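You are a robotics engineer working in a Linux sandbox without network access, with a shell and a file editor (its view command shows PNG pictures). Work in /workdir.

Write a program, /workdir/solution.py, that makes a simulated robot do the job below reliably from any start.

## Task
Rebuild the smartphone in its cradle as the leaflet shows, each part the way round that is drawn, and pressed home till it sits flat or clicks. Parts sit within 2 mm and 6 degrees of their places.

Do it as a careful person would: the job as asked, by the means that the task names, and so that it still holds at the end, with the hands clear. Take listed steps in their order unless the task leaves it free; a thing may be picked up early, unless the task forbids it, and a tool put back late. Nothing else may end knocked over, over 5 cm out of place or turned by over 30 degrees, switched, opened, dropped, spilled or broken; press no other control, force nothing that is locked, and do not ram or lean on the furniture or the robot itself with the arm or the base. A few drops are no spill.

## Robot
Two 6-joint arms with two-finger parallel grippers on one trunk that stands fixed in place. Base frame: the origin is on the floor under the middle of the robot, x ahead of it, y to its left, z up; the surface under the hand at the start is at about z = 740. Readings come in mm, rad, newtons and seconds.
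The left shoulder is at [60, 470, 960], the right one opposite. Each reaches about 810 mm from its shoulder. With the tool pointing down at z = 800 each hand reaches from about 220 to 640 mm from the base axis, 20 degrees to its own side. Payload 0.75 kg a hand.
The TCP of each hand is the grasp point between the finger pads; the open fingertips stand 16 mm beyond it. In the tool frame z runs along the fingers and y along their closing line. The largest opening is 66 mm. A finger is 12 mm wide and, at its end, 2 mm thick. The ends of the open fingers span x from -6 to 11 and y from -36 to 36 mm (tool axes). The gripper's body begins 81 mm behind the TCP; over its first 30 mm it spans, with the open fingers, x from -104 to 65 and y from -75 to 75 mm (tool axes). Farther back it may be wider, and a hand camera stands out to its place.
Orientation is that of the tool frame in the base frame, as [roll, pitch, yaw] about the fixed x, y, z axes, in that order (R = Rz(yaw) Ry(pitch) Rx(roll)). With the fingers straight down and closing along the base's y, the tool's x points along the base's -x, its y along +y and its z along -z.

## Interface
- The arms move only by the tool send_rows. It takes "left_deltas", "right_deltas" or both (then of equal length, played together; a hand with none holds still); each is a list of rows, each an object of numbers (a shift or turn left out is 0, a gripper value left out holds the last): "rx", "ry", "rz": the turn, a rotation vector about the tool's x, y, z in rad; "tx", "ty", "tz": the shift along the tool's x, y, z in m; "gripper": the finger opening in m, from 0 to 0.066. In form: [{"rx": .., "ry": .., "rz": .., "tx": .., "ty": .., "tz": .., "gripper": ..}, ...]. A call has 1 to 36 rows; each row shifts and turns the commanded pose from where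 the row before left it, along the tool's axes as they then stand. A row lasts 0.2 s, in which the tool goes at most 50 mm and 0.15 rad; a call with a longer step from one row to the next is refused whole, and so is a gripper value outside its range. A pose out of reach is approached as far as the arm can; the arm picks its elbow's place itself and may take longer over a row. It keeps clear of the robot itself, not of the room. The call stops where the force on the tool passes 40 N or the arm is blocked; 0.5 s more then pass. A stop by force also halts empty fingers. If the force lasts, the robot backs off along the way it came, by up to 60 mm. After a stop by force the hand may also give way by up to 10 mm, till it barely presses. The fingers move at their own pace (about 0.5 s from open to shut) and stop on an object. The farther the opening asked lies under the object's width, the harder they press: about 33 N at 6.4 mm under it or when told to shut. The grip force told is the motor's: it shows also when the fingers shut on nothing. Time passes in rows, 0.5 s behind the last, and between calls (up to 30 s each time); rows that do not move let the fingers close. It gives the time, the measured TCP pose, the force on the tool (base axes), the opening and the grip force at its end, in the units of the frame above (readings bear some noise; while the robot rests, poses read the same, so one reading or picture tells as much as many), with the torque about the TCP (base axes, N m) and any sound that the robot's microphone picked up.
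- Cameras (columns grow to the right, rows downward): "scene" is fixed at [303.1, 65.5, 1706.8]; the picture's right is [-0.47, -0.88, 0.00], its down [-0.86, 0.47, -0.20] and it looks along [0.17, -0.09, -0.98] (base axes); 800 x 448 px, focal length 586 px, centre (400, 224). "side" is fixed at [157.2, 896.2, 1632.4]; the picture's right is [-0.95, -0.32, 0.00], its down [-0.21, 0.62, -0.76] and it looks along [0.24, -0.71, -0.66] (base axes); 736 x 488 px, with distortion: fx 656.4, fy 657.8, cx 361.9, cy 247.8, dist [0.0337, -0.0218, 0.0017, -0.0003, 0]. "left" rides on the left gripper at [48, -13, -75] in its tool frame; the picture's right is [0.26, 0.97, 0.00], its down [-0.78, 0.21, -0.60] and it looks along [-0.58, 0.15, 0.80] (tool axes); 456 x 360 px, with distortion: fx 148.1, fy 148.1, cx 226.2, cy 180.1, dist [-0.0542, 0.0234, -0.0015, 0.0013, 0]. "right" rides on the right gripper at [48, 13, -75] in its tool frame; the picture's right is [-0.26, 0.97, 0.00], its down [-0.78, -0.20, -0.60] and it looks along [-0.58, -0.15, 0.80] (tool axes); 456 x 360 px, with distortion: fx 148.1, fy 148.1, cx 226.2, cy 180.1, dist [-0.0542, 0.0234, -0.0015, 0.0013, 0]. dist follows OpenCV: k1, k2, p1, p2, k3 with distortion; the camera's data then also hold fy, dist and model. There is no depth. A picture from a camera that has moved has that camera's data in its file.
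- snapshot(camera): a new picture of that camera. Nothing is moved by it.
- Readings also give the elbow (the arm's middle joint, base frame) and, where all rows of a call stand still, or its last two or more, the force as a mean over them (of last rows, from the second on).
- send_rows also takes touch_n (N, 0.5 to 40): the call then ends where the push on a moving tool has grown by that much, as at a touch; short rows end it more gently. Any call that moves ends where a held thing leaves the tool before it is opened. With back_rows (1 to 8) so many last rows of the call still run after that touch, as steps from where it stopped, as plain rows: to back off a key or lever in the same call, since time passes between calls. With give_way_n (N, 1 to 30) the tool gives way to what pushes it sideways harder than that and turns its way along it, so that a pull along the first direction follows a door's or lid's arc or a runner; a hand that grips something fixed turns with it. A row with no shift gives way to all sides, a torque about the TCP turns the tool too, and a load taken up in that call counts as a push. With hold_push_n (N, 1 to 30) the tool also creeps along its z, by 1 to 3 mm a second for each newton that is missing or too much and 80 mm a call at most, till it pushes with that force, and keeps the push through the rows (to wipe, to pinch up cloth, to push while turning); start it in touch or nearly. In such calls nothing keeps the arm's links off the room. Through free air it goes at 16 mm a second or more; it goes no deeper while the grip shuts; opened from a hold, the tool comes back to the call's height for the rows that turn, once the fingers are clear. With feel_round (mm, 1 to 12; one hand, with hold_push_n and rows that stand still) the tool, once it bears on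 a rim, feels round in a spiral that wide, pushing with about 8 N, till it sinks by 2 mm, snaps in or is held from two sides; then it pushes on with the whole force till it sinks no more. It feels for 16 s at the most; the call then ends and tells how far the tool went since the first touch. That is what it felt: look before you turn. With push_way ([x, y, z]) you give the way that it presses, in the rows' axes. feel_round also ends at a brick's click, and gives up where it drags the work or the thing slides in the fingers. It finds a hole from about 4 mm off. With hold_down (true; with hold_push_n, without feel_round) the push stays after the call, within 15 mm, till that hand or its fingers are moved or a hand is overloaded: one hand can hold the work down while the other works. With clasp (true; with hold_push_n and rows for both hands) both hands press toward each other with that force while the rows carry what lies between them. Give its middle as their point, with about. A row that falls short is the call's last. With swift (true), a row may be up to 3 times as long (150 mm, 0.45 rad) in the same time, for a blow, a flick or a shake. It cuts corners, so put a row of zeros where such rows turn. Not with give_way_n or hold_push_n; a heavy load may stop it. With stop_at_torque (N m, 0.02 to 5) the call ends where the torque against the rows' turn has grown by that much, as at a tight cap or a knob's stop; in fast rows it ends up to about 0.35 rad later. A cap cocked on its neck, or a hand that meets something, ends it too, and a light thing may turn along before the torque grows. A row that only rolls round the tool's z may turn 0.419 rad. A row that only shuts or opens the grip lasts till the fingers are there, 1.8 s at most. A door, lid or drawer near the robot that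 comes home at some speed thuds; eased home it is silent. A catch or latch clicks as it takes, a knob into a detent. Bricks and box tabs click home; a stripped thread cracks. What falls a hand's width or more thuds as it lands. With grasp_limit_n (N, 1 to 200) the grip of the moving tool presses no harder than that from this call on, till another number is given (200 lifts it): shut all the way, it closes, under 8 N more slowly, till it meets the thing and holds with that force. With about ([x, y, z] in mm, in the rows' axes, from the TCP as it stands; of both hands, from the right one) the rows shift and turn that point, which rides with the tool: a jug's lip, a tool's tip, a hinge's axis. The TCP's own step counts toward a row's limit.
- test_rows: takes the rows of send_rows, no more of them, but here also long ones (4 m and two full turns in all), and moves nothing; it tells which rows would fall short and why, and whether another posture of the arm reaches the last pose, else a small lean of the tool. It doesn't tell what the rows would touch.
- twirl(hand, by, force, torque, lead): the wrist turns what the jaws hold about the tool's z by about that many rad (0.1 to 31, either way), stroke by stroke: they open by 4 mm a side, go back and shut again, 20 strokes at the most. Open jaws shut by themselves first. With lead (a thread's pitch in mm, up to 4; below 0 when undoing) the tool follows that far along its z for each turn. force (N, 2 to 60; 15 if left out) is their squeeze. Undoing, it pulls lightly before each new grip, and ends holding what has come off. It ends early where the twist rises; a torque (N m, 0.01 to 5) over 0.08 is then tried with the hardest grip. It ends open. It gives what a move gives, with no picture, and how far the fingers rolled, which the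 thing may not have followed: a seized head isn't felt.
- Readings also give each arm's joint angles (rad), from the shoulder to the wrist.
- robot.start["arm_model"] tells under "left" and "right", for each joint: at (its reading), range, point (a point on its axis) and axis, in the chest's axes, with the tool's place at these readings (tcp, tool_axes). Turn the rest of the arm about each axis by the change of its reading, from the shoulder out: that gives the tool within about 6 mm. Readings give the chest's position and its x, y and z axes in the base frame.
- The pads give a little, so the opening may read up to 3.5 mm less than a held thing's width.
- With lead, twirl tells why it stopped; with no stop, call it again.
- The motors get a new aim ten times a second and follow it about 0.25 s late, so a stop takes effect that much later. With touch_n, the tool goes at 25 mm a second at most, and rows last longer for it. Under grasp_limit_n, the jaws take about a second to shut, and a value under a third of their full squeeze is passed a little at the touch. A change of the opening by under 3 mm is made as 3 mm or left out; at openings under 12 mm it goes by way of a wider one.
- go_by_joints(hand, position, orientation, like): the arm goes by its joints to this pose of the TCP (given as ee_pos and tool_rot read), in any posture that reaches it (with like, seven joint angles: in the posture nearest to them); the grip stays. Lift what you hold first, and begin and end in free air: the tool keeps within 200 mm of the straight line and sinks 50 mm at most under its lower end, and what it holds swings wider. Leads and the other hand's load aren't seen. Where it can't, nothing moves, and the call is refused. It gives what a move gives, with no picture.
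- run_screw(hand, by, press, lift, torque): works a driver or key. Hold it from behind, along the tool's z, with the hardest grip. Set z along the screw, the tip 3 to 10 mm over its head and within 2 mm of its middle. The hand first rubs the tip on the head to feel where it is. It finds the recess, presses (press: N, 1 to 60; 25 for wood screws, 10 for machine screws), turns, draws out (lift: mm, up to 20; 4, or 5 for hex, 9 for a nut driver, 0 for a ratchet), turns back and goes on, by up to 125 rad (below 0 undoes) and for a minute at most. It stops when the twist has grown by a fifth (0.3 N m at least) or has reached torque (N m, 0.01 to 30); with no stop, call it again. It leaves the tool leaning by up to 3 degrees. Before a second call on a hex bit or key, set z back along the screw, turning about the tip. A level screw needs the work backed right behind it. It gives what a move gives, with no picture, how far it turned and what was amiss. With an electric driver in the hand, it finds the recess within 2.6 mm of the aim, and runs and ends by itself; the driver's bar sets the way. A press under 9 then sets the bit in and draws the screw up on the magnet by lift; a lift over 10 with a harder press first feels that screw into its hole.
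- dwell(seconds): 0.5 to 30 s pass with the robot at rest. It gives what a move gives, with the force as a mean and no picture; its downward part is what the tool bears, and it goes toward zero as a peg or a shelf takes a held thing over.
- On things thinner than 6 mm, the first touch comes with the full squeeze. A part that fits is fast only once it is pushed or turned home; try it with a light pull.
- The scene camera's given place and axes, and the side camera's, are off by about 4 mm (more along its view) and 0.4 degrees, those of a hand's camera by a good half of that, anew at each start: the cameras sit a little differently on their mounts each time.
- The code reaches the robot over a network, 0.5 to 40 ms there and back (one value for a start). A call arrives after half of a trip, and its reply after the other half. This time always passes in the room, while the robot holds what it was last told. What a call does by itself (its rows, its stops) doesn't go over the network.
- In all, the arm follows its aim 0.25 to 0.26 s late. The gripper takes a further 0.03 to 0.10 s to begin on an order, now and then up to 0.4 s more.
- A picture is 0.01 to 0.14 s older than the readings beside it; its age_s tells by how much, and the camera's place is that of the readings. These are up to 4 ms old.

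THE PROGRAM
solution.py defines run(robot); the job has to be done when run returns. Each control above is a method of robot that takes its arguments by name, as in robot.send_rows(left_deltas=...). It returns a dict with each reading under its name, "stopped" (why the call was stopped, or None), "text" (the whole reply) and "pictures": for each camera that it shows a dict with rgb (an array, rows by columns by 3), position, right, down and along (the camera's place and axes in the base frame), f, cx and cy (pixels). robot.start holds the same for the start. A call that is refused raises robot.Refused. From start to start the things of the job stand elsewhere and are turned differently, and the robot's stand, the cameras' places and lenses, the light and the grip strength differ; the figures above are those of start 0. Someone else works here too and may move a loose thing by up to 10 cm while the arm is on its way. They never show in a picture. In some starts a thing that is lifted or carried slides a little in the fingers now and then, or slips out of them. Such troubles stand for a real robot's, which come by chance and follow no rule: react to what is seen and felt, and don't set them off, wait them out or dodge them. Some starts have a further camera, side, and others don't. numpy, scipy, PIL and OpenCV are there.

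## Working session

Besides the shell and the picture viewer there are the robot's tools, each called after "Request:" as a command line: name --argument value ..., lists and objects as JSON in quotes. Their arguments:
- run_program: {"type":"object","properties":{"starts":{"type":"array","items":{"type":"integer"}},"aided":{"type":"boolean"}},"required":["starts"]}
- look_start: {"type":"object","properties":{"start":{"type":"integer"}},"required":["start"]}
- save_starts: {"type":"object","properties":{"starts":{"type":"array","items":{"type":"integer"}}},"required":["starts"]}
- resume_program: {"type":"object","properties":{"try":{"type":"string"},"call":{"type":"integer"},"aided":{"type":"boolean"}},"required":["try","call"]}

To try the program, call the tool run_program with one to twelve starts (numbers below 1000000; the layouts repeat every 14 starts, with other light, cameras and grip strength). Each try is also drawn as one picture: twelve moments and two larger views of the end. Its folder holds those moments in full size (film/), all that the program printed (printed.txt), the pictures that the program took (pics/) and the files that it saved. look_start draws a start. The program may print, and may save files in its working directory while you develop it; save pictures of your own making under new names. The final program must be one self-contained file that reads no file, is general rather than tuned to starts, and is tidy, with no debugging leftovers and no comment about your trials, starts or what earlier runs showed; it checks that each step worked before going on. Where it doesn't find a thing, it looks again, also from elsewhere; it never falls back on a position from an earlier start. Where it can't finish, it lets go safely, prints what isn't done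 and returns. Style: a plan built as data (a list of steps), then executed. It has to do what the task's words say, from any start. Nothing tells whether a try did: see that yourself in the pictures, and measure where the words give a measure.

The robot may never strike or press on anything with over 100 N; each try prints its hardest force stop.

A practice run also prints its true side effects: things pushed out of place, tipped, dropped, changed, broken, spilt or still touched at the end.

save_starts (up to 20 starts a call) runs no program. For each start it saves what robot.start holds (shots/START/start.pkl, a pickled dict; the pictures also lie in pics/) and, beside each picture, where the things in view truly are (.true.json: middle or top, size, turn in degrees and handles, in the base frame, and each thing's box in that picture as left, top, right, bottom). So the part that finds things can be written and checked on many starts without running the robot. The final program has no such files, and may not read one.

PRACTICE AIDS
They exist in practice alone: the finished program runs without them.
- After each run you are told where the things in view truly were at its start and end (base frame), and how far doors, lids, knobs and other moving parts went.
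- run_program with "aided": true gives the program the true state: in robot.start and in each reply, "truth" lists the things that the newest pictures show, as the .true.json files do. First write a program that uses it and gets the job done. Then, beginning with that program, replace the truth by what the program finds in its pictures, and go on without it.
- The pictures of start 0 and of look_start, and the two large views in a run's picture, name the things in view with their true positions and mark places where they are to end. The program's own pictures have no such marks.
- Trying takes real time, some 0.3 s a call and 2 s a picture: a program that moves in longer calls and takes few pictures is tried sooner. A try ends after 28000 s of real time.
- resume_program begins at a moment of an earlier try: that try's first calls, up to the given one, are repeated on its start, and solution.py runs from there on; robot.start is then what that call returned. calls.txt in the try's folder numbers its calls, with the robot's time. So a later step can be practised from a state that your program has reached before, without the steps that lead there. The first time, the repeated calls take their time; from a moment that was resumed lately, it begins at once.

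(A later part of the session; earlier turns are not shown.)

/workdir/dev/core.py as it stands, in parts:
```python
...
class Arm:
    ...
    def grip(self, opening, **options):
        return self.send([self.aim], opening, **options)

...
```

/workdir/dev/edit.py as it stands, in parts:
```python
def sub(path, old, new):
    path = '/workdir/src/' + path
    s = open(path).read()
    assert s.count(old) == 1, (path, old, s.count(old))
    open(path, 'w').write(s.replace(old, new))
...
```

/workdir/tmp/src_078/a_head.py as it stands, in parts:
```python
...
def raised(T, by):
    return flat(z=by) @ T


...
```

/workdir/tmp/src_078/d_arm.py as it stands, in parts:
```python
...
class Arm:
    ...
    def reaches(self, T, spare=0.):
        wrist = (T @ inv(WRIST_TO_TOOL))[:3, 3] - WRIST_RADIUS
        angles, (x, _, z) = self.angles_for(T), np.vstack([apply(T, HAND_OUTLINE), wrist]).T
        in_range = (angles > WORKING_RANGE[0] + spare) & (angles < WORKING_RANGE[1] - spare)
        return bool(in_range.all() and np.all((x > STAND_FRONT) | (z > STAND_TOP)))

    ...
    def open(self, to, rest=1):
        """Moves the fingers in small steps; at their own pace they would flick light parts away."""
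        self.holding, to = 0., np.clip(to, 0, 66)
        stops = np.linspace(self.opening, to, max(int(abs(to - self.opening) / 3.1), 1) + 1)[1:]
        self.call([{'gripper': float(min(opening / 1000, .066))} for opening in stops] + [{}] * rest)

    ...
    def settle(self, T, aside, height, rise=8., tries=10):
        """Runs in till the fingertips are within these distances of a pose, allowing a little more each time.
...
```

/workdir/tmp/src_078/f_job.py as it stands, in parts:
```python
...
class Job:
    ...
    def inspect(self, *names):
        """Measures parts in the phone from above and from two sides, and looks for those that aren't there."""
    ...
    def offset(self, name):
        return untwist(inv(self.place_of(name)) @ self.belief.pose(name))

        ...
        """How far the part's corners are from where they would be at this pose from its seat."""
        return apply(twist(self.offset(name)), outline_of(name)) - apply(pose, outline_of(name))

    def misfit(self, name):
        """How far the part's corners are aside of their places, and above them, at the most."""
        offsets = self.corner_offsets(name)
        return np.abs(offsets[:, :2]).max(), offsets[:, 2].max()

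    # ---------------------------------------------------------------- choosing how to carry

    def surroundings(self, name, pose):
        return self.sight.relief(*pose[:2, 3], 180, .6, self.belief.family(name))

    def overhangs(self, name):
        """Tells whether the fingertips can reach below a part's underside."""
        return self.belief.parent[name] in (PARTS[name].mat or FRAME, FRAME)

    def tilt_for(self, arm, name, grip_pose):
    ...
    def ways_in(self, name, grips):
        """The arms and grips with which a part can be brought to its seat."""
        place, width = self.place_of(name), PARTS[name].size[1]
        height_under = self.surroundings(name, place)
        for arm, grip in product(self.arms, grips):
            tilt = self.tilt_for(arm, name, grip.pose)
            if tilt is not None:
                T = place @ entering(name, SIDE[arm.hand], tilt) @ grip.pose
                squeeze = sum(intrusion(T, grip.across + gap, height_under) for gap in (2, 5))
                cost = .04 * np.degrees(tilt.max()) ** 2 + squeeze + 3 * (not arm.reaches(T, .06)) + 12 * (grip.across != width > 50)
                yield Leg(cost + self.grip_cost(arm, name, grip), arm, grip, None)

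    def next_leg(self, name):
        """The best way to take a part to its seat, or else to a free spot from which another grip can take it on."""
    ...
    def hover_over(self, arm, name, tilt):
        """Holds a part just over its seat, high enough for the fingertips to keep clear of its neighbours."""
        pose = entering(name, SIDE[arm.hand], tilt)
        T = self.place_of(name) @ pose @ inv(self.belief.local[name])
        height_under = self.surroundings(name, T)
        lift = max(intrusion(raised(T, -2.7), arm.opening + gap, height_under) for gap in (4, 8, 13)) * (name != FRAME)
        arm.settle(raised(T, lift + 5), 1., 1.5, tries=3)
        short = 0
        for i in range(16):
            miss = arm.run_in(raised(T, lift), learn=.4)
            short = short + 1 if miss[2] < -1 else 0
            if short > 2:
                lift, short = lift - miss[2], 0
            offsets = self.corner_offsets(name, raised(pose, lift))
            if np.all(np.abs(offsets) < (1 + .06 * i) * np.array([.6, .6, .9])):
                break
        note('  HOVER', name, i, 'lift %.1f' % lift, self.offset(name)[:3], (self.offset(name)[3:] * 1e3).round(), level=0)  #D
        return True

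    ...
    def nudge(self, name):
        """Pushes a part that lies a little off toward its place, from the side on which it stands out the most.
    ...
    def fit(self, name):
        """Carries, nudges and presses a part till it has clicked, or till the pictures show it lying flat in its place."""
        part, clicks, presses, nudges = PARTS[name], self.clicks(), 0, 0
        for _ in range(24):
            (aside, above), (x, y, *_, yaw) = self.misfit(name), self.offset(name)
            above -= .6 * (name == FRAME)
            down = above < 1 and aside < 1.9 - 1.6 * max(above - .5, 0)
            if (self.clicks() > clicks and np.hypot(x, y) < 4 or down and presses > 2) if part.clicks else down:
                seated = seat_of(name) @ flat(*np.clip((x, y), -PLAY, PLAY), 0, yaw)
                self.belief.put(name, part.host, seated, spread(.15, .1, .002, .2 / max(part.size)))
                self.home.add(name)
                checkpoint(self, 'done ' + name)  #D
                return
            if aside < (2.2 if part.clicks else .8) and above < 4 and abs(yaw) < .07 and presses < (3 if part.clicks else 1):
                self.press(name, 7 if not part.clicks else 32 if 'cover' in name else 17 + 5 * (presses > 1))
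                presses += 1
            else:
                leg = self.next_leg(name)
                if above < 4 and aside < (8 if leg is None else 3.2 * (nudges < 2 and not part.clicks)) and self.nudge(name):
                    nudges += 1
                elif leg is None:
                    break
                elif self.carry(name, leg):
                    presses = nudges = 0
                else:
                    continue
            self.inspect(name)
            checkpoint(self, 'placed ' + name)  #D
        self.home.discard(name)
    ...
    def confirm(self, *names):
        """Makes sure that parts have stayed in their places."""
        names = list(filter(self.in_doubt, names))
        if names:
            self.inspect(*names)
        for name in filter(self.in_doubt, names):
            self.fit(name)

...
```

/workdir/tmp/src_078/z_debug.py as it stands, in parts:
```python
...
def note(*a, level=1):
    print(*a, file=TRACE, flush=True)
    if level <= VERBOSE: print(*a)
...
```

```bash
cd /workdir; cat src/e_sight.py; cat src/z_debug.py; cat build.py
```

```text
# ------------------------------------------------------------------------------------------------ sight

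WORK_DEPTH = 690.


def tones(colours):
    """Colours in terms in which a change of the light is a mere shift."""
    bright = np.maximum(colours[..., :1], 0)
    return np.concatenate([.5 * np.log((bright + 30) / 200), 2 * colours[..., 1:] / (bright + 50)], -1)


class Sight:
    """Measures and finds things in the pictures of the hand cameras."""

    def __init__(self, robot, belief):
        self.robot, self.belief = robot, belief

    def bodies(self, names, seen_from=None):
        return [(SHAPES[name], self.belief.pose(name, seen_from)) for name in names]

    def others(self, but):
        return [name for name in self.belief.local if name in SHAPES and name not in but]

    def fingers(self, arm):
        return finger_shape(arm.opening), self.belief.pose(arm.tool, arm.camera)

    def picture(self, arm):
        taken = self.robot.snapshot(camera=arm.hand)['pictures'][arm.hand]
        log_picture(self, arm, taken)  #D
        return Picture(taken, arm.blur)

    def match(self, arm, picture, name, without=()):
        """Fits a thing, with what lies on it, to a picture."""
        T, J = self.belief.locate(name, arm.camera)
        prior = J @ self.belief.cov @ J.T + np.diag(np.square(spread(.06, .1, .001, .001)))
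        names = [] if name == arm.tool else self.belief.family(name, without)
        still = self.bodies(self.others(names), arm.camera) + [(TABLE, self.belief.pose(None, arm.camera))]
        moving, still = (self.bodies(names, arm.camera), still + [self.fingers(arm)]) if names else ([self.fingers(arm)], still)
        size = np.abs(moving[0][0].corners[:, :2]).max()
        doubt = np.sqrt(np.diag(prior) @ np.square([1, 1, .3, .3 * size, .3 * size, size])) * picture.focal[0] / np.linalg.norm(T[:3, 3])
        steps = [step for step, limit in ((6, 6), (3, 2.5), (1.7, 1)) if doubt > limit and size > 6 * step] + [1, 1]
        shift, information, template = align(picture, moving, still, T, prior, steps)
        return template, (J, prior, shift, information)

    def accept(self, arm, name, template, finding):
        likeness, support = template.likeness(), template.support()
        log_match(arm, name, template, finding, likeness, support)  #D
        if likeness < .62 or support < (np.clip(1.25 - likeness, .3, .45) if name in PARTS else .3):
            return False
        self.belief.learn(*finding)
        if likeness > .8:
            arm.blur = float(np.sqrt(np.clip(arm.blur ** 2 + template.softer, .3, 2.5)))
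        return True

    def see(self, arm, picture, name, without=()):
        """Tells whether a thing shows where it is believed to be, and takes in its exact pose if so."""
        return self.accept(arm, name, *self.match(arm, picture, name, without))

    def tell_way_round(self, arm, picture, name):
        """Takes a part to lie the other way round, or on its other face, if the picture is clearly more like that."""
        def rating(other):
            self.belief.local[name] = other
            return self.match(arm, picture, name)[0].rating()

        pose = self.belief.local[name]
        others = [pose @ turned for turned in faces_of(name)[1:] + [flat(yaw=np.pi)] * (PARTS[name].period == 360)]
        ratings = [rating(other) - .07 for other in others] + [rating(pose)]
        note('   ends', name, np.array(ratings), level=2 if np.argmax(ratings) == len(others) else 0)  #D
        if np.argmax(ratings) < len(others) and max(ratings) > 1:
            self.belief.put(name, self.belief.parent[name], others[np.argmax(ratings)], spread(3, 1.5, .05, .1))

    def relief(self, x, y, half, pitch, but):
        """A function that gives the height of the known things under points, for a square around (x, y)."""
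        bodies = [(TABLE, np.eye(4))] + self.bodies(self.others(but))
        heights = from_above(bodies, x, y, half, pitch)[2]

        def height_under(points):
            cells = np.clip(np.round((np.asarray(points)[..., :2] - (x, y)) / pitch).astype(int) + len(heights) // 2, 0, len(heights) - 1)
            return heights[cells[..., 1], cells[..., 0]]
        return height_under

    def candidates(self, arm, picture, name, centre, radius, yaws, count):
        """Level poses around centre at which the picture is more like the thing's top view than like the known things."""
        family = self.belief.family(name)
        bodies, camera = self.bodies(family, name), self.belief.pose(arm.camera)
        corners = np.vstack([apply(T, shape.corners) for shape, T in bodies])
        extent, plane = np.hypot(*corners[:, :2].T).max(), centre[2] + .6 * corners[:, 2].max()
        pitch = max(extent / 45, .8 * (camera[2, 3] - plane) / picture.focal[0])
        half = extent + 6 * pitch
        paints, known, _ = from_above([(TABLE, np.eye(4))] + self.bodies(self.others(family)), *centre[:2], radius + half, pitch)
        steps = (np.arange(len(known)) - len(known) // 2) * pitch
        x, y = np.meshgrid(steps + centre[0], steps + centre[1])
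        points = apply(inv(camera), np.c_[x.ravel(), y.ravel(), np.full(x.size, plane)])
        colours, inside = picture.sample(points, 1)
        hidden = grow(raster([self.fingers(arm)], -2, -2, .02, 200, 200)[0] > 0, 2)
        cells = np.clip(np.round((points[:, :2] / np.maximum(points[:, 2:], 1) + 2) / .02), 0, 199).astype(int)
        inside = (inside & ~hidden[cells[:, 1], cells[:, 0]]).reshape(x.shape) & (paints != UNKNOWN)[known] & (x < WORK_DEPTH)
        image, behind = tones(colours).reshape(*x.shape, 3), tones(np.array([colour_of(paint) for paint in paints]))[known]
        for limit in (.18, .12, .08):
            plain = inside & np.isin(paints, ('table', 'mat'))[known] & (np.linalg.norm((image - behind)[..., 1:], axis=2) < limit)
            image -= np.median((image - behind)[plain], axis=0) if plain.any() else 0

        def misfit(tone):
            return np.float32(np.minimum(np.square(image - tone).sum(2) / .08, 1) * inside)

        def mean_under(layer, mask, weights=1):
            return cv2.matchTemplate(np.float32(layer), np.float32(mask * weights / mask.sum()), cv2.TM_CCORR)

        strange, scores = misfit(behind), []
        gains = {paint: strange - misfit(tones(colour_of(paint))) for shape, _ in bodies for paint in set(shape.paints) & set(PAINTS)}
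        for yaw in yaws:
            paints, pattern, _ = from_above([(shape, flat(yaw=yaw) @ T) for shape, T in bodies], 0, 0, half, pitch)
            body = (paints != UNKNOWN)[pattern]
            core, ring = ~grow(~body, 1), grow(body, 5) & ~grow(body, 3)
            drawn = smooth(np.float32(tones(np.array([colour_of(paint) for paint in paints]))[pattern]), .7)
            drawn -= drawn[core].mean(0)
            colours = sum(mean_under(gains[paint], body, pattern == number) for number, paint in enumerate(paints) if paint in gains)
            common = sum(mean_under(image[..., i], core, drawn[..., i]) for i in range(3))
            variance = mean_under(np.square(image).sum(2), core) - sum(mean_under(image[..., i], core) ** 2 for i in range(3))
            markings = 2 * common / (variance + np.square(drawn[core]).sum(1).mean() + .001) * mean_under(inside, core) ** 3
            scores.append(colours + markings - .7 * mean_under(np.where(inside, strange, .3), ring))
        scores, found = np.array(scores), []
        for _ in range(count):
            which, row, column = np.unravel_index(scores.argmax(), scores.shape)
            found.append(flat(*(centre[:2] + (np.array([column, row]) - scores.shape[1] // 2) * pitch), centre[2], yaws[which]))
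            note('     rough %.3f' % scores.max(), found[-1][:2, 3], np.degrees(yaws[which]).round(), level=3)  #D
            for layer, yaw in zip(scores, yaws):
                if np.cos(yaw - yaws[which]) > .7 or len(found) > 2:
                    cv2.circle(layer, (column, row), 8, -9, -1)
        return found

    def search(self, arm, picture, name, centre, radius, yaws, sigma, least_rating=0.):
        """Looks for a thing around a point; takes in the best match, or else leaves the belief as it is."""
        belief, loose = self.belief, name in PARTS
        before = dict(belief.local), dict(belief.parent), belief.cov.copy()
        poses = self.candidates(arm, picture, name, np.array(centre, float), radius, yaws, 8)
        if loose:
            poses = self.resting(arm, name, poses, centre, radius)
        results = []
        for pose in (pose @ face for pose in poses for face in faces_of(name)):
            upright = pose[2, 2] > 0
            doubt = sigma if upright else sigma * (1, 1, .25, .1, .1, 1)
            belief.put(name, None, pose, doubt)
            template, finding = self.match(arm, picture, name)
            rating = template.rating()
            note('   candidate', name, pose[:3, 3], np.degrees(yaw_of(pose)).round(), upright, '%.2f %.2f %.2f view %.2f %.2f' % (template.likeness(), template.support(), rating, template.in_view(0), template.in_view(5)), level=2)  #D
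            contrast, share, least = (0, .55, least_rating) if upright else (5, .75, 1.5)
            if name in LARGE or template.in_view(contrast) > share and rating > least:
                results.append((rating, pose, doubt, template, finding))
                if rating > 1.9:
                    break
        if results:
            _, pose, doubt, template, finding = max(results, key=lambda result: result[0])
            belief.put(name, None, pose, doubt)
            if template.support() > .45 and self.accept(arm, name, template, finding):
                belief.loosen(name, doubt / 2)
                if self.see(arm, picture, name):
                    return True
        belief.local, belief.parent, belief.cov = before
        return False

    def resting(self, arm, name, poses, centre, radius):
        """Moves poses along the line of sight onto what lies under them, and leaves out those that other parts take up."""
        (length, width, height), eye = PARTS[name].size, self.belief.pose(arm.camera)[:3, 3]
        height_under = self.relief(*centre[:2], radius + 100, 2, self.belief.family(name))
        kept = []
        for pose in poses:
            z = np.median(height_under(apply(pose, at_height(np.vstack([rect(length * s, width * s) for s in (.1, .3, .5)]), 0))))
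            x, y, _ = eye + (pose[:3, 3] - eye) * (eye[2] - z - .6 * height) / (eye[2] - pose[2, 3] - .6 * height)
            taken = [other for other in self.others([name, FRAME, BOARD]) if other in PARTS
                     and np.hypot(*(self.belief.pose(other)[:2, 3] - (x, y))) < 7]
            if z > TABLE_Z - 5 and not taken:
                kept.append(flat(x, y, z, yaw_of(pose)))
        return kept
# ---- development harness
import traceback, io
LOG, PANELS, VERBOSE, TRACE = [], [], 1, open('trace.txt', 'w') if os.path.basename(os.getcwd()) not in ('workdir', 'src') else io.StringIO()
def note(*a, level=1):
    print(*a, file=TRACE, flush=True)
    if level <= VERBOSE: print(*a)
def log_picture(sight, arm, taken):
    b = sight.belief
    LOG.append(dict(tag=str(arm.time), cam=arm.hand, pic=taken, read=arm.reply, opening=arm.opening, blur=arm.blur, parents=dict(b.parent),
                    poses={n: b.pose(n, arm.camera) for n in b.local}, world=b.pose(arm.camera)))
    note(f'  picture {len(LOG) - 1} t={arm.time}', level=2)
def panel(tpl, scale):
    if tpl.empty: return np.zeros((20, 60, 3), np.uint8)
    B = np.linalg.inv(RGB_TO_YCC).T; h, w = tpl.size
    x, y = np.meshgrid(tpl.low[0] + tpl.pitch * np.arange(w), tpl.low[1] + tpl.pitch * np.arange(h))
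    raw = tpl.picture.sample(np.c_[x.ravel(), y.ravel(), np.ones(h * w)] * 100, 1)[0].reshape(h, w, 3) @ B
    mod = tpl.palette[tpl.label] @ B; mod[tpl.at] = tpl.model @ B
    return np.hstack([cv2.resize(np.clip(a, 0, 255).astype(np.uint8)[::-1, ::-1, ::-1], None, fx=scale, fy=scale, interpolation=cv2.INTER_CUBIC) for a in (raw, mod)])
def log_match(arm, name, tpl, finding, likeness, support):
    import dbg
    J, prior, shift, information = finding
    note(f'   see {arm.hand[0]} {name:15s} like {likeness:.2f} sup {support:.2f} shift', shift[:3], (shift[3:] * 1e3).round(), 'chi %.1f' % np.sqrt(shift @ np.linalg.solve(prior, shift)), 'blur %.2f' % arm.blur,
         level=1 if likeness < .6 or support < .35 else 2)
    if name in PARTS and (max(tpl.size) < 130 or name in ('back cover',) or likeness < .6) or likeness < .6:
        PANELS.append(dbg.label(panel(tpl, 1 if max(tpl.size) > 130 else 2), f'{len(LOG) - 1} {name[:6]} {likeness:.2f} {support:.2f}'))
class Counted:
    def __init__(self, robot, count=0): self._robot, self.count, self.start, self.Refused, self.truth = robot, count, robot.start, robot.Refused, None
    def __getattr__(self, name):
        def call(**k):
            self.count += 1
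            r = getattr(self._robot, name)(**k)
            if r.get('truth'): self.truth = r['truth']
            return r
        return call
def checkpoint(job, tag):
    robot = job.robot
    state = dict(belief=vars(job.belief), arms=[{k: v for k, v in vars(a).items() if k not in ('robot', 'belief')} for a in job.arms],
                 job={k: v for k, v in vars(job).items() if k not in ('robot', 'belief', 'arms', 'sight')}, count=robot.count)
    pickle.dump(state, open(f'ck_{robot.count}.pkl', 'wb'))
    told = ''
    for t in robot.truth or []:
        if t['name'].replace('flat ', '').startswith(tag.partition(' ')[2]): told = f"truth {t['centre']} yaw {t['yaw']} tilt {t['tilt']} {t['foot_top_z']}"
    note('CK', robot.count, tag, 't=%.0f' % max(a.time for a in job.arms), told, level=1 if tag.startswith(('held', 'placed')) else 0)
    if tag == STOP: raise KeyboardInterrupt
def restore(robot, path):
    state = pickle.load(open(path, 'rb'))
    job = Job.__new__(Job); job.robot = Counted(robot, state['count']); job.belief = Belief(); vars(job.belief).update(state['belief']); vars(job).update(state['job'])
    job.arms = []
    for d in state['arms']:
        a = Arm.__new__(Arm); vars(a).update(d, robot=job.robot, belief=job.belief); job.arms.append(a)
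    job.sight = Sight(job.robot, job.belief)
    return job
def experiment(job):
    for job.step in range(getattr(job, 'step', 0), len(PLAN)):
        action, *names = PLAN[job.step]
        if action is Job.survey and 'module mat' in job.belief.local: continue
        action(job, *names)
        if action is Job.survey:
            for n in ('cradle', *MATS, 'back cover'): note(n, untwist(job.belief.pose(n)) * (1, 1, 1, 57.3, 57.3, 57.3), level=1)
            checkpoint(job, 'survey')
    job.withdraw()
    note('FINISHED', level=-1)
RESUME = STOP = None
def run(robot):
    import dbg
    t0 = time.process_time()
    job = restore(robot, RESUME) if RESUME else Job(Counted(robot))
    try: experiment(job)
    except KeyboardInterrupt: pass
    except Exception: note(traceback.format_exc()[-700:], level=-1)
    finally:
        pickle.dump(LOG, open('log.pkl', 'wb'))
        for i in range(0, len(PANELS), 40): cv2.imwrite(f'fits{i // 40}.png', dbg.sheet(PANELS[i:i + 40]))
        note('END calls', job.robot.count, 'pictures', len(LOG), 'cpu %.0f' % (time.process_time() - t0), level=-1)
"""python3 build.py [debug] [resume=runs/X/ck_N.pkl] [stop='done battery'] [exp=file] [v=1] [out=solution.py]"""
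import sys,glob,re
args=dict(a.partition('=')[::2] for a in sys.argv[1:])
files=sorted(glob.glob('/workdir/src/[a-y]_*.py'))
text='\n\n'.join(open(f).read() for f in files)
if 'debug' in args:
    text+='\n\n'+open('/workdir/src/z_debug.py').read()
    if 'resume' in args: text+=f"\nRESUME={('/workdir/'+args['resume'])!r}\n"
    if 'stop' in args: text+=f"\nSTOP={args['stop']!r}\n"
    if 'v' in args: text+=f"\nVERBOSE={args['v']}\n"
    if 'exp' in args: text+='\n'+open(args['exp']).read()
else:
    text=''.join(l for l in text.splitlines(True) if not l.rstrip().endswith('#D'))
    text=re.sub(r'\n\n\n(?=    )','\n\n',text)
open(args.get('out','/workdir/solution.py'),'w').write(text)
compile(text,'solution','exec')
```

```bash
cd /workdir; cat src/d_arm.py
```

```text
# ------------------------------------------------------------------------------------------------ belief

class Belief:
    """A Kalman filter over the arms' joint offsets and the poses of things, each relative to its parent."""

    def __init__(self):
        self.local, self.parent, self.slot, self.readings = {}, {}, {}, {}
        self.cov = np.zeros((0, 0))

    def put(self, name, parent, value, sigma):
        if name not in self.slot:
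            self.slot[name] = slice(len(self.cov), len(self.cov) + 6)
            self.cov = np.pad(self.cov, (0, 6))
        self.local[name], self.parent[name] = value, parent
        self.cov[self.slot[name]] = self.cov[:, self.slot[name]] = 0
        self.loosen(name, sigma)

    def loosen(self, name, sigma):
        self.cov[self.slot[name], self.slot[name]] += np.diag(np.square(sigma))

    def fade(self, name, keep, sigma):
        self.local[name] = twist(keep * untwist(self.local[name]))
        self.cov[self.slot[name]] *= keep
        self.cov[:, self.slot[name]] *= keep
        self.loosen(name, sigma * np.sqrt(1 - keep ** 2))

    def locate(self, name, seen_from=None):
        """A pose, and how it changes with the state, in its own axes."""
        T, J = np.eye(4), np.zeros((6, len(self.cov)))
        if name is not None:
            local, own = self.local[name], np.eye(6)
            if name in self.readings:
                remainder, angles = self.readings[name]
                local, own = forward(angles + self.local[name])
                local = remainder @ local
            T, J = self.locate(self.parent[name])
            T, J = T @ local, adjoint(inv(local)) @ J
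            J[:, self.slot[name]] += own
        if seen_from is not None:
            origin, K = self.locate(seen_from)
            T = inv(origin) @ T
            J = J - adjoint(inv(T)) @ K
        return T, J

    def pose(self, name, seen_from=None):
        return self.locate(name, seen_from)[0]

    def hand_over(self, name, parent, sigma):
        T, J = self.locate(name, parent)
        self.cov[self.slot[name]] = J @ self.cov
        self.cov[:, self.slot[name]] = self.cov @ J.T
        self.local[name], self.parent[name] = T, parent
        self.loosen(name, sigma)

    def learn(self, J, prior, shift, information):
        """Takes in that the quantity J, expected within the covariance prior, is best estimated as shift."""
        gain = self.cov @ J.T @ np.linalg.inv(prior)
        step = gain @ shift
        self.cov -= gain @ (prior - np.linalg.inv(np.linalg.inv(prior) + information)) @ gain.T
        self.cov = (self.cov + self.cov.T) / 2
        for name, slot in self.slot.items():
            self.local[name] = self.local[name] + step[slot] if name in self.readings else self.local[name] @ twist(step[slot])

    def family(self, name, without=()):
        children = [child for child, parent in self.parent.items() if parent == name and child not in without]
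        return [name] + [member for child in children for member in self.family(child, without)]


# ------------------------------------------------------------------------------------------------ arms

SIDE = {'left': 1, 'right': -1}
SHOULDER = {hand: np.array([60., 470. * side, 960.]) for hand, side in SIDE.items()}
LINKS = [(0, 0, 0), (0, 0, 0), (59.55, 0, 300), (300, 0, 0), (0, 0, 0), (0, 0, 0)]
AXES = np.eye(3)[[2, 1, 1, 0, 1, 0]]
WRIST_TO_TOOL = pose_of([[0, 0, 1], [0, 1, 0], [-1, 0, 0]], (199.7, 0, 0))
JOINT_STOPS = np.array([(-3.05, -1.8, .25, -3.05, -1.8, -3.04), (3.05, 1.215, 3.1, 3.05, 2.19, 3.04)])
WORKING_RANGE = np.array([(-2.5, -1.5, .5, -2.2, .2, -2.9), (2.5, 1.175, 2.7, 2.2, 2.05, 2.9)])
STAND_FRONT, STAND_TOP, WRIST_RADIUS = 212., 828., 52.
FRICTION = np.array([7, 16, 11, 4, 4, 5]) * 1e-3
STIFFNESS = np.array([75, 200, 170, 23, 28, 10]) * 1e3
LEVERS = spread(1, 1, 200, 200)
WOBBLE = spread(.5, .5, .005, .005)
TIP = np.array([3.5, 0, 16.6])
HAND_OUTLINE = np.array([(x, side * y, z) for x, y, z in ((-104, 35, -96), (65, 40, -81), (0, 75, -81), (3.5, 36, 16.6))
                         for side in (-1, 1)])
HAND_BACK = np.array(list(product([65], range(-45, 46, 9), (-70, -81, -92))))


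def forward(angles):
    """The tool's pose from the shoulder at these joint angles, and its Jacobian in the tool's own axes."""
    T, points, axes = np.eye(4), [], []
    for angle, axis, link in zip(angles - (0, 0, np.pi / 2, 0, 0, 0), AXES, LINKS):
        T = T @ pose_of(turn(axis * angle), link)
        points.append(T[:3, 3])
        axes.append(T[:3, :3] @ axis)
    T = T @ WRIST_TO_TOOL
    return T, np.hstack([np.cross(axes, T[:3, 3] - points) @ T[:3, :3], axes @ T[:3, :3]]).T


def backward(T):
    """Joint angles (elbow up, wrist bent down) for a tool pose; out of reach, the elbow comes out too straight."""
    wrist = T @ inv(WRIST_TO_TOOL)
    x, y, z = wrist[:3, 3]
    upper, fore, crook = np.hypot(*LINKS[2][::2]), LINKS[3][0], np.arctan2(*LINKS[2][::2])
    bend = np.arccos(np.clip((x * x + y * y + z * z - upper ** 2 - fore ** 2) / (2 * upper * fore), -1, 1))
    waist = np.arctan2(y, x)
    shoulder = np.arctan2(np.hypot(x, y), z) - np.arctan2(fore * np.sin(bend), upper + fore * np.cos(bend)) - crook
    R = (turn([0, 0, waist]) @ turn([0, shoulder + bend + crook - np.pi / 2, 0])).T @ wrist[:3, :3]
    return np.array([waist, shoulder, bend + crook,
                     np.arctan2(R[1, 0], -R[2, 0]), np.arccos(np.clip(R[0, 0], -1, 1)), np.arctan2(R[0, 1], R[0, 2])])


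def tip_jacobian(angles):
    tool, J = forward(angles)
    return tool[:3, :3] @ (adjoint(pose_of(None, -TIP)) @ J)[:3]


def leaning(heading, lean, height=0.):
    """The tool's pose when the fingers point toward heading, lean from the plumb line and end at this height."""
    R = turn([0, 0, heading]) @ turn([0, -lean, 0]) @ np.diag([1., -1, -1])
    point = TIP - (5 * np.clip(lean / .4, -1, 1), 0, 0)
    lowest = min(R[2] @ (TIP + (x, 0, 0) - point) for x in (-6, 6))
    return pose_of(R, (0, 0, height - lowest) - R @ point)


def row_between(A, B):
    step = untwist(inv(A) @ B) * (1e-3, 1e-3, 1e-3, 1, 1, 1)
    return dict(zip(('tx', 'ty', 'tz', 'rx', 'ry', 'rz'), map(float, step)))


class Dropped(Exception):
    pass


class Arm:
    """Leads one soft arm by the aims of its joints, allowing for their friction and for the sag it has met."""

    def __init__(self, robot, belief, hand):
        self.robot, self.belief, self.hand = robot, belief, hand
        self.base, self.joints, self.tool, self.camera = (f'{hand} {what}' for what in ('base', 'joints', 'tool', 'camera'))
        self.sag, self.read, self.blur, self.heard, self.holding = spread(0, 3, 0, 0), None, .7, Counter(), 0.
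        belief.put(self.base, None, pose_of(None, SHOULDER[hand]), spread(5, .5, .0005, .001))
        belief.put(self.joints, self.base, np.zeros(6), [.012, .008, .008, .05, .05, .05])
        belief.put(self.tool, self.joints, np.eye(4), WOBBLE)
        self.take(robot.start)
        self.aim = self.angles
        mount = inv(self.read) @ Picture(robot.start['pictures'][hand]).pose
        belief.put(self.camera, self.tool, mount, spread(2.2, 2.2, .006, .006))

    def take(self, reply):
        """Takes in the readings of a reply."""
        def told(what):
            return np.array(reply[f'{self.hand}_{what}'], float)

        read = pose_of(Rotation.from_euler('xyz', told('tool_rot')).as_matrix(), told('ee_pos'))
        if self.read is not None:
            moved = untwist(inv(self.read) @ read) * LEVERS
            self.belief.fade(self.tool, np.exp(-np.linalg.norm(moved) / 200), WOBBLE)
        mirror = np.array([-1, 1, 1, -1, 1, -1]) if self.hand == 'left' else 1
        self.read, self.angles, self.opening = read, told('joint angles')[[0, 1, 3, 4, 5, 6]] * mirror, float(told('grip_width'))
        self.belief.readings[self.joints] = pose_of(None, -SHOULDER[self.hand]) @ read @ inv(forward(self.angles)[0]), self.angles
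        self.heard.update({sound: str(reply.get('heard')).count(sound) for sound in ('snap', 'click', 'pop')})
        self.force, self.time, self.reply = told('wrist_force'), reply['time_s'], {k: v for k, v in reply.items() if k not in ('pictures', 'truth', 'arm_model')}  #D
        news = [l for l in reply['text'].split('\n') if l and not l.startswith(('left_', 'right_', 'time_s', 'chest', 'truth')) and 'joints allow' not in l and 'stops so far' not in l]  #D
        if news and reply is not self.robot.start: note('NEWS', self.time, news)  #D

    def pose(self):
        return self.belief.pose(self.tool)

    def tip(self):
        return apply(self.pose(), TIP)

    def angles_for(self, T):
        """The joint readings at which the tool truly has this pose."""
        local = self.belief.local
        return backward(inv(local[self.base]) @ T @ inv(local[self.tool])) - local[self.joints]

    def pose_at(self, angles):
        local = self.belief.local
        return local[self.base] @ forward(angles + local[self.joints])[0] @ local[self.tool]

    def reaches(self, T, spare=0.):
        wrist = (T @ inv(WRIST_TO_TOOL))[:3, 3] - WRIST_RADIUS
        angles, (x, _, z) = self.angles_for(T), np.vstack([apply(T, HAND_OUTLINE), wrist]).T
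        in_range = (angles > WORKING_RANGE[0] + spare) & (angles < WORKING_RANGE[1] - spare)
        return bool(in_range.all() and np.all((x > STAND_FRONT) | (z > STAND_TOP)))

    def works_at(self, T, spare=0.):
        """Tells whether the hand can come down onto a pose from above."""
        return self.reaches(T, spare) and self.reaches(raised(T, 40), spare)

    def call(self, rows, **options):
        reply = self.robot.send_rows(**{self.hand + '_deltas': rows}, **options)
        self.take(reply)
        ran = not reply['stopped'] and 'out of reach' not in reply['text']
        if not ran:
            self.aim = self.angles
        if self.holding and ('left the tool' in reply['text'] or self.opening < self.holding - 2.5):
            self.holding = 0.
            raise Dropped
        return ran

    def send(self, aims, opening=None, rest=1, pace=1., **options):
        """Leads the joints' aim through these angles; tells whether all of it ran."""
        legs = []
        for aim in np.clip(aims, *JOINT_STOPS):
            start, count, excess = legs[-1][1] if legs else self.aim, 1, 1
            while excess >= 1:
                count = int(np.ceil(count * excess))
                stops = [start + (aim - start) * i / count for i in range(count + 1)]
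                poses = [forward(angles)[0] for angles in stops]
                steps = np.array([untwist(inv(A) @ B) for A, B in zip(poses, poses[1:])]).reshape(-1, 2, 3)
                excess = (np.linalg.norm(steps, axis=2) / (48, .145)).max() / pace
            legs += zip(map(row_between, poses, poses[1:]), stops[1:])
        if opening is not None:
            legs[0][0]['gripper'] = float(np.clip(opening / 1000, 0, .066))
        legs += [({}, legs[-1][1])] * rest
        for first in range(0, len(legs), 36):
            rows, stops = zip(*legs[first:first + 36])
            self.aim = stops[-1]
            if not self.call(list(rows), **options):
                return False
        return True

    def through(self, path):
        """The aims that lead the joints through these angles against their weight and friction."""
        def against_sag(angles):
            T, J = forward(angles)
            J = np.vstack([T[:3, :3] @ J[:3], T[:3, :3] @ J[3:]]) * LEVERS[:, None]
            return np.linalg.solve(J.T @ J + 100 * np.eye(6), J.T @ (self.sag * LEVERS))

        return [now + against_sag(now) + FRICTION * np.clip((now - before) / .004, -1, 1)
                for before, now in zip([self.angles] + path, path)]

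    def bracing(self, force):
        """What the aims must lie ahead of the joints for the fingertips to push with this force."""
        return np.dot(force, tip_jacobian(self.angles)) / STIFFNESS

    def lead(self, T, force):
        """Leads the tool a short way to a pose while the fingertips push with a force."""
        step = self.angles_for(T) - self.angles
        self.send([aim + self.bracing(force) for aim in self.through([self.angles + step * share for share in (.3, .7, 1)])], rest=2)

    def open(self, to, rest=1):
        """Moves the fingers in small steps; at their own pace they would flick light parts away."""
        self.holding, to = 0., np.clip(to, 0, 66)
        stops = np.linspace(self.opening, to, max(int(abs(to - self.opening) / 3.1), 1) + 1)[1:]
        self.call([{'gripper': float(min(opening / 1000, .066))} for opening in stops] + [{}] * rest)

    def lift_off(self):
        """An aim at which the shoulder alone raises the hand a little; where all joints set off at once, it dips first."""
        aim = self.aim.copy()
        aim[1] = self.through([self.angles - (0, .005, 0, 0, 0, 0)])[0][1]
        return aim

    def rise(self, by, **options):
        T = self.pose()
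        self.send([self.lift_off()] + self.through([self.angles_for(raised(T, by * share)) for share in (.4, 1)]), **options)

    def way_to(self, T, ceiling, load=()):
        """Joint angles that lead up, over and down to a pose, with the hand and its load above a height in between."""
        outline = np.vstack([HAND_OUTLINE, *load])

        def lifted(pose):
            return self.angles_for(raised(pose, max(ceiling - apply(pose, outline)[:, 2].min(), 0)))

        first, last = lifted(self.pose()), lifted(T)
        count = int(np.abs(last - first).max() / .27) + 1
        return [lifted(self.pose_at(first + (last - first) * i / count)) for i in range(count + 1)]

    def run_in(self, T, rise=8., way=(), learn=1., **options):
        """Comes down onto a pose with every joint turning its set way, so that friction holds each back alike each time.

        Returns by how much the fingertips missed it."""
        goal = self.angles_for(T)
        J, wrist = tip_jacobian(goal), np.array([.016 * np.sign(goal[3]), .016, .012])
        run = np.r_[np.linalg.solve(J[:, :3], (0, 0, -rise) - J[:, 3:] @ wrist), wrist]
        ran = self.send([self.lift_off()] + self.through([*way] + [goal - share * run for share in (1, .7, .35, 0)]), **options)
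        miss = apply(T, TIP) - self.tip()
        if ran and self.reaches(T, -.03):
            share = learn if len(way) or np.linalg.norm(miss) < 3.5 else learn / 2
            (A, _), (B, _) = forward(self.angles), forward(goal)
            error = np.r_[B[:3, 3] - A[:3, 3], untwist(B @ inv(A))[3:]]
            self.sag = np.clip(self.sag + share * error, -15 / LEVERS, 15 / LEVERS)
        note(f'   run t={self.time} miss', miss, T[:3, :3] @ untwist(inv(self.pose()) @ T)[3:] * 1e3, 'F', self.force, 'sag', (self.sag * (1, 1, 1, 1e3, 1e3, 1e3)).round(), 'q', self.angles, level=2)  #D
        return miss

    def settle(self, T, aside, height, rise=8., tries=10):
        """Runs in till the fingertips are within these distances of a pose, allowing a little more each time.

        Where they stop just short time after time, they rest on something, which will do for the height."""
        short = 0
        for i in range(tries):
            miss = self.run_in(T, rise, learn=.4 if i else .7) / (1 + .08 * i)
            short = short + 1 if -2 < miss[2] < -height else 0
            if np.hypot(*miss[:2]) < aside and (abs(miss[2]) < height or short > 2):
                return True
        return False
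```

```bash
cd /workdir; cat tmp/bk.py; cat tmp/xb.py; cat tmp/s.sh; ls runs | tail -40; python3 tmp/bk.py 074,075 | head -120
```

```text
import glob,re,sys
for f in sorted(glob.glob('/workdir/runs/*/trace.txt')):
    run=f.split('/')[3]
    if run[:3] not in sys.argv[1].split(','): continue
    L=open(f).read().split('\n'); leg=''; fr=''
    for i,l in enumerate(L):
        if l.startswith('LEG'): leg=l
        if 'done screen' in l: fr=re.search(r'truth \[(.*?)\]',l).group(1).split(', ')[1] if 'truth' in l else ''
        if 'HOVER back' in l:
            ins=next((x for x in L[i:] if 'INSPECT back' in x),''); ck=next((x for x in L[i:] if 'placed back' in x),'')
            print(run[:3],run[9:],leg.split()[3][0],*leg.split()[7:10:2],'|',l[18:].strip(),'|',ins[22:].split('misfit')[0].split()[:4],'|',fr,ck.partition('truth')[2])
def tell(job, tag):
    out = []
    for t in job.robot.truth:
        if any(k in t['name'] for k in ('battery', 'earpiece', 'frame', 'back')):
            out.append('%s %s y%d t%d' % (t['name'][-7:], [int(v) for v in t['centre']], t['yaw'], t['tilt']))
    note(tag, *out, level=-1)
def experiment(job):
    name = BACK
    arm = next(a for a in job.arms if job.held_by(a))
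    tilt = np.zeros(2)
    for above in (18, 8):
        job.go(arm, raised(job.place_of(name) @ entering(name, SIDE[arm.hand], tilt) @ inv(job.belief.local[name]), above))
        job.check_hold(arm, name)
    T = job.place_of(name) @ entering(name, SIDE[arm.hand], tilt) @ inv(job.belief.local[name])
    arm.settle(raised(T, 7), 1., 1.5, tries=3)
    for dy in (2, -2, 1.2, -1.2):
        for k in range(3):
            miss = arm.run_in(flat(y=dy) @ T, learn=0)
            if k == 2: tell(job, f'land {dy} miss {miss.round(1)}')
    for dy in (1.5, -1.5, 2.5, -2.5):
        job.hover_over(arm, name, tilt)
        tell(job, f'in')
        arm.lead(flat(y=dy) @ arm.pose(), np.zeros(3))
        tell(job, f'  side {dy}')
        arm.rise(3)
        tell(job, f'  up')
        arm.rise(6)
        tell(job, f'  out')
python3 tmp/sum.py $(ls runs | grep "^$1_") | grep -v '^[a-z ]*: \([lr][-0-9/]*> \)\?[lr][-0-9/t]* \(D[-0-9.]*\|H[0-9/.]*\) ([0-9.,-]*)\( P[0-9]*+ ([0-9.,-]*)\)\? @[0-9]*$'
074_start82
074_start83
075_start84
075_start85
075_start86
075_start87
075_start88
075_start89
075_start90
075_start91
075_start92
075_start93
075_start94
075_start95
076_start95
077_start95
078_start95
079_start100
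079_start101
079_start102
079_start103
079_start104
079_start105
079_start106
079_start107
079_start108
079_start109
079_start110
079_start111
080_start109
080_start110
081_start103
082_start102
083_start103
084_start102
085_start103
086_start102
087_start109
088_start110
089_start110
074 72 r 0 28 | 15 lift 3.2 [0.05 0.28 6.46] [-3.  1. -3.] | ['[', '0.64', '0.35', '-0.21'] | -55.0  [540.0, -55.0, 768.0] yaw -90.0 tilt 0 [763.0, 772.0]
074 73 l 1 10 | 12 lift 1.3 [0.65 0.64 5.5 ] [-34.  -2.   2.] | ['[', '1.04', '0.82', '2.25'] | 45.0  [540.0, 46.0, 770.0] yaw -90.0 tilt 6 [762.0, 778.0]
074 73 l 0 28 | 8 lift 2.5 [-0.65  0.39  4.66] [-2.  2.  4.] | ['[', '1.29', '0.13', '-0.19'] | 45.0  [540.0, 45.0, 768.0] yaw -90.0 tilt 0 [763.0, 772.0]
074 74 l 1 22 | 3 lift 0.0 [ 0.15 -0.15  6.83] [-141.    2.    0.] | ['[', '0.65', '-1.21', '-0.3'] | -5.0  [540.0, -5.0, 768.0] yaw -91.0 tilt 1 [763.0, 773.0]
074 75 r 0 28 | 4 lift 0.0 [ 0.23 -0.01  2.03] [-3. -1.  3.] | ['[-0.02', '-0.05', '-0.19', '1.55'] | -55.0  [540.0, -55.0, 768.0] yaw -90.0 tilt 0 [763.0, 772.0]
074 76 l 0 28 | 3 lift 0.0 [0.02 0.58 2.87] [2. 1. 2.] | ['[', '0.42', '-0.48', '-0.24'] | 45.0  [540.0, 44.0, 768.0] yaw -90.0 tilt 0 [763.0, 772.0]
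074 77 l 0 28 | 6 lift 0.0 [0.17 0.04 1.63] [-0.  1. -2.] | ['[', '0.68', '-0.33', '-0.25'] | 45.0  [540.0, 45.0, 768.0] yaw -90.0 tilt 0 [763.0, 772.0]
074 78 r 0 28 | 6 lift 0.0 [-0.2  -0.53  2.87] [-3.  2.  1.] | ['[', '0.3', '0.63', '-0.16'] | -55.0  [540.0, -55.0, 768.0] yaw -90.0 tilt 0 [763.0, 772.0]
074 79 l 0 28 | 3 lift 0.0 [-0.42 -0.23  2.29] [-6.  1. -0.] | ['[', '0.31', '-0.19', '-0.14'] | 95.0  [540.0, 95.0, 768.0] yaw -90.0 tilt 0 [763.0, 772.0]
074 80 l 0 28 | 5 lift 2.9 [-0.06 -0.49  5.04] [-0.  4. -0.] | ['[', '0.72', '0.54', '-0.17'] | 45.0  [540.0, 46.0, 768.0] yaw -90.0 tilt 0 [763.0, 772.0]
074 81 l 0 28 | 0 lift 0.0 [ 0.26 -0.2   2.96] [ 3.  1. -2.] | ['[', '0.35', '-0.05', '-0.1'] | 45.0  [540.0, 45.0, 768.0] yaw -90.0 tilt 0 [763.0, 772.0]
074 82 l 0 28 | 4 lift 0.0 [ 0.43 -0.14  2.25] [-2. -2.  4.] | ['[', '0.03', '-0.26', '-0.15'] | 45.0  [540.0, 45.0, 768.0] yaw -90.0 tilt 0 [763.0, 772.0]
074 83 l 0 28 | 5 lift 0.0 [0.04 0.43 2.2 ] [4. 3. 4.] | ['[', '0.84', '0.01', '-0.44'] | 45.0  [540.0, 45.0, 768.0] yaw -90.0 tilt 0 [763.0, 772.0]
075 84 l 0 28 | 3 lift 0.0 [0.14 0.44 2.35] [ 3. -2. -3.] | ['[', '0.73', '-0.76', '-0.15'] | 45.0  [540.0, 44.0, 768.0] yaw -90.0 tilt 0 [763.0, 772.0]
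075 85 l 0 28 | 6 lift 0.0 [0.06 0.08 1.75] [ 3. -0. -2.] | ['[', '0.24', '0.11', '-0.19'] | 45.0  [540.0, 45.0, 768.0] yaw -90.0 tilt 0 [763.0, 772.0]
075 86 r 0 28 | 0 lift 0.0 [-0.37 -0.1   3.27] [ 2.  1. -5.] | ['[', '0.78', '0.54', '-0.12'] | -55.0  [540.0, -55.0, 768.0] yaw -90.0 tilt 0 [763.0, 772.0]
075 87 l 1 10 | 2 lift 0.0 [-0.34  0.16  3.99] [-38.   1.   1.] | ['[', '1.05', '-0.57', '-0.19'] | 45.0  [541.0, 45.0, 768.0] yaw -90.0 tilt 0 [763.0, 772.0]
075 88 l 1 22 | 6 lift 0.0 [-0.68  0.32  6.45] [-142.    4.   -0.] | ['[', '-0.75', '0.86', '2.68'] | -5.0  [539.0, -3.0, 770.0] yaw -90.0 tilt 6 [763.0, 778.0]
075 88 r -4 35 | 13 lift 3.0 [0.72 0.37 6.02] [ 2. -2. -5.] | ['[', '1.01', '-0.35', '-0.1'] | -5.0  [541.0, -5.0, 768.0] yaw -90.0 tilt 0 [763.0, 772.0]
075 89 r 0 28 | 1 lift 0.0 [ 0.2  -0.34  2.53] [-3. -4.  2.] | ['[', '0.75', '0.43', '-0.24'] | -55.0  [540.0, -55.0, 768.0] yaw -90.0 tilt 0 [763.0, 772.0]
075 90 l 0 28 | 6 lift 2.6 [0.21 0.58 5.36] [0. 2. 3.] | ['[', '1.', '-0.63', '-0.23'] | 45.0  [541.0, 45.0, 768.0] yaw -90.0 tilt 0 [763.0, 772.0]
075 91 l 0 28 | 10 lift 0.0 [0.34 0.56 2.73] [ 4.  1. -0.] | ['[-0.22', '-0.34', '-0.2', '7.41'] | 45.0  [539.0, 45.0, 768.0] yaw -90.0 tilt 0 [763.0, 772.0]
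075 92 r 0 28 | 1 lift 0.0 [-0.08 -0.55  2.49] [ 2.  3. -1.] | ['[', '0.85', '0.34', '-0.09'] | -55.0  [540.0, -55.0, 768.0] yaw -90.0 tilt 0 [763.0, 772.0]
075 93 l 0 28 | 1 lift 0.0 [0.14 0.38 2.39] [-2.  2.  3.] | ['[', '0.36', '-0.59', '-0.16'] | 95.0  [540.0, 94.0, 768.0] yaw -90.0 tilt 0 [763.0, 772.0]
075 94 l 0 28 | 1 lift 0.0 [ 0.07 -0.35  2.98] [ 0.  0. -3.] | ['[', '0.89', '-0.59', '-0.17'] | 45.0  [541.0, 44.0, 768.0] yaw -90.0 tilt 0 [763.0, 772.0]
```

```bash
cd /workdir; grep -h "back cover" runs/074_start73/trace.txt runs/075_start88/trace.txt | grep -E "^CK|^LEG|INSPECT|HOVER|PRESSED"; ls runs/074_start73/ck_* | tail -8; cat dev/edit.py
```

```text
LEG back cover left cost 8.2 heading 1 lean 10 tilt [0. 2.]
CK 1614 held back cover t=2621 truth [599.0, 351.0, 774.0] yaw 80.0 tilt 6 [767.0, 782.0]
  HOVER back cover 12 lift 1.3 [0.65 0.64 5.5 ] [-34.  -2.   2.]
  INSPECT back cover 3 [   1.04    0.82    2.25 -105.34   -8.97  -13.31] misfit [1.86 6.06]
CK 1642 placed back cover t=2671 truth [540.0, 46.0, 770.0] yaw -90.0 tilt 6 [762.0, 778.0]
LEG back cover left cost 0.5 heading 0 lean 28 tilt [0. 0.]
CK 1653 held back cover t=2688 truth [539.0, 46.0, 796.0] yaw -89.0 tilt 6 [788.0, 804.0]
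  HOVER back cover 8 lift 2.5 [-0.65  0.39  4.66] [-2.  2.  4.]
  INSPECT back cover 3 [  1.29   0.13  -0.19   3.06   2.57 -20.39] misfit [1.92 0.07]
CK 1676 placed back cover t=2723 truth [540.0, 45.0, 768.0] yaw -90.0 tilt 0 [763.0, 772.0]
  PRESSED back cover 17 True
  INSPECT back cover 3 [  1.25  -0.02  -1.33   4.44   3.95 -14.93] misfit [ 1.71 -0.92]
CK 1693 placed back cover t=2749 truth [540.0, 45.0, 766.0] yaw -90.0 tilt 0 [762.0, 771.0]
CK 1693 done back cover t=2749 truth [540.0, 45.0, 766.0] yaw -90.0 tilt 0 [762.0, 771.0]
LEG back cover left cost 7.6 heading 1 lean 22 tilt [0. 8.]
CK 655 held back cover t=1051 truth [535.0, 320.0, 774.0] yaw 64.0 tilt 3 [766.0, 782.0]
  HOVER back cover 6 lift 0.0 [-0.68  0.32  6.45] [-142.    4.   -0.]
  INSPECT back cover 3 [  -0.75    0.86    2.68 -104.81   -7.84   -2.52] misfit [1.17 6.36]
CK 675 placed back cover t=1086 truth [539.0, -3.0, 770.0] yaw -90.0 tilt 6 [763.0, 778.0]
LEG back cover right cost 1.5 heading -4 lean 35 tilt [0. 0.]
CK 689 held back cover t=1111 truth [537.0, -4.0, 793.0] yaw -91.0 tilt 5 [786.0, 801.0]
  HOVER back cover 13 lift 3.0 [0.72 0.37 6.02] [ 2. -2. -5.]
  INSPECT back cover 3 [ 1.01 -0.35 -0.1  -6.62 -2.38  2.04] misfit [1.07 0.26]
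CK 717 placed back cover t=1153 truth [541.0, -5.0, 768.0] yaw -90.0 tilt 0 [763.0, 772.0]
  PRESSED back cover 17 True
  INSPECT back cover 3 [ 0.42 -0.08 -1.19 -7.93 -3.57 -1.04] misfit [ 0.45 -0.71]
CK 731 placed back cover t=1174 truth [540.0, -5.0, 766.0] yaw -90.0 tilt 0 [762.0, 771.0]
CK 731 done back cover t=1174 truth [540.0, -5.0, 766.0] yaw -90.0 tilt 0 [762.0, 771.0]
runs/074_start73/ck_843.pkl
runs/074_start73/ck_865.pkl
runs/074_start73/ck_878.pkl
runs/074_start73/ck_890.pkl
runs/074_start73/ck_908.pkl
runs/074_start73/ck_919.pkl
runs/074_start73/ck_94.pkl
runs/074_start73/ck_980.pkl
def sub(path, old, new):
    path = '/workdir/src/' + path
    s = open(path).read()
    assert s.count(old) == 1, (path, old, s.count(old))
    open(path, 'w').write(s.replace(old, new))
def between(path, first, last, new):
    path = '/workdir/src/' + path
    s = open(path).read()
    a = s.index(first); b = s.index(last, a) if last else len(s)
    open(path, 'w').write(s[:a] + new + s[b:])
```

```bash
cd /workdir; cat > tmp/ed.py <<'EOF'
from edit import *
f='f_job.py'
sub(f, "above -= .6 * (name == FRAME)\n", "above -= {FRAME: .6, 'battery': .5}.get(name, 0)\n")
sub(f, """                cost = .04 * np.degrees(tilt.max()) ** 2 + squeeze + 3 * (not arm.reaches(T, .06)) + 12 * (grip.across != width > 50)
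""", """                cost = (.4 if name == BACK else .04) * np.degrees(tilt.max()) ** 2 + squeeze
                cost += 3 * (not arm.reaches(T, .06)) + 12 * (grip.across != width > 50) + 30 * (name == BACK and self.on_phone(name))
""")
sub(f, """    # ---------------------------------------------------------------- choosing how to carry
""", """    def on_phone(self, name):
        return self.offset(name)[2] > -6

    # ---------------------------------------------------------------- choosing how to carry
""")
sub(f, '''        """Holds a part just over its seat, high enough for the fingertips to keep clear of its neighbours."""
''', '''        """Holds a part just over its seat, high enough for the fingertips to keep clear of its neighbours.

        Once the back cover's rim is down around the parts it stays there, since it would jolt them on its way out."""
''')
sub(f, """        arm.settle(raised(T, lift + 5), 1., 1.5, tries=3)
        short = 0
""", """        arm.settle(raised(T, lift + 5), *((.6, 1.5, 8, 8) if name == BACK else (1., 1.5, 8, 3)))
        short = 0
""")
sub(f, """            if np.all(np.abs(offsets) < (1 + .06 * i) * np.array([.6, .6, .9])):
                break
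""", """            entered = name == BACK and offsets[:, 2].max() + lift < 1.5 and np.abs(offsets[:, 0]).max() < 1.3
            note('     hover', i, 'lift %.1f' % lift, 'x', offsets[:, 0].mean().round(2), 'y', offsets[:, 1].mean().round(2), 'z', offsets[:, 2], entered, level=2)  #D
            if entered or np.all(np.abs(offsets) < (1 + .06 * i) * np.array([.6, .6, .9])):
                break
""")
sub(f, """                leg = self.next_leg(name)
                if above < 4 and aside < (8 if leg is None else 3.2 * (nudges < 2 and not part.clicks)) and self.nudge(name):
                    nudges += 1
""", """                leg, was_on = self.next_leg(name), self.on_phone(name)
                slides = nudges < 2 and (name == BACK or not part.clicks)
                if above < (8 if name == BACK else 4) and aside < (8 if leg is None else 3.2 * slides) and self.nudge(name):
                    nudges += 1
""")
sub(f, """                else:
                    continue
            self.inspect(name)
""", """                else:
                    if name == BACK and was_on and not self.on_phone(name):
                        self.confirm('battery')
                        self.confirm('earpiece')
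                    continue
            self.inspect(name)
""")
EOF
PYTHONPATH=dev python3 tmp/ed.py; python3 build.py debug resume=runs/075_start88/ck_675.pkl v=1; python3 - <<'EOF'
import pickle
for f in ('runs/075_start88/ck_675.pkl','runs/074_start73/ck_1642.pkl'):
    s=pickle.load(open(f,'rb')); print(s['job'].keys(), s['job']['step'])
EOF
```

```text
dict_keys(['home', 'setbacks', 'misses', 'out', 'step']) 22
dict_keys(['home', 'setbacks', 'misses', 'out', 'step']) 22
```

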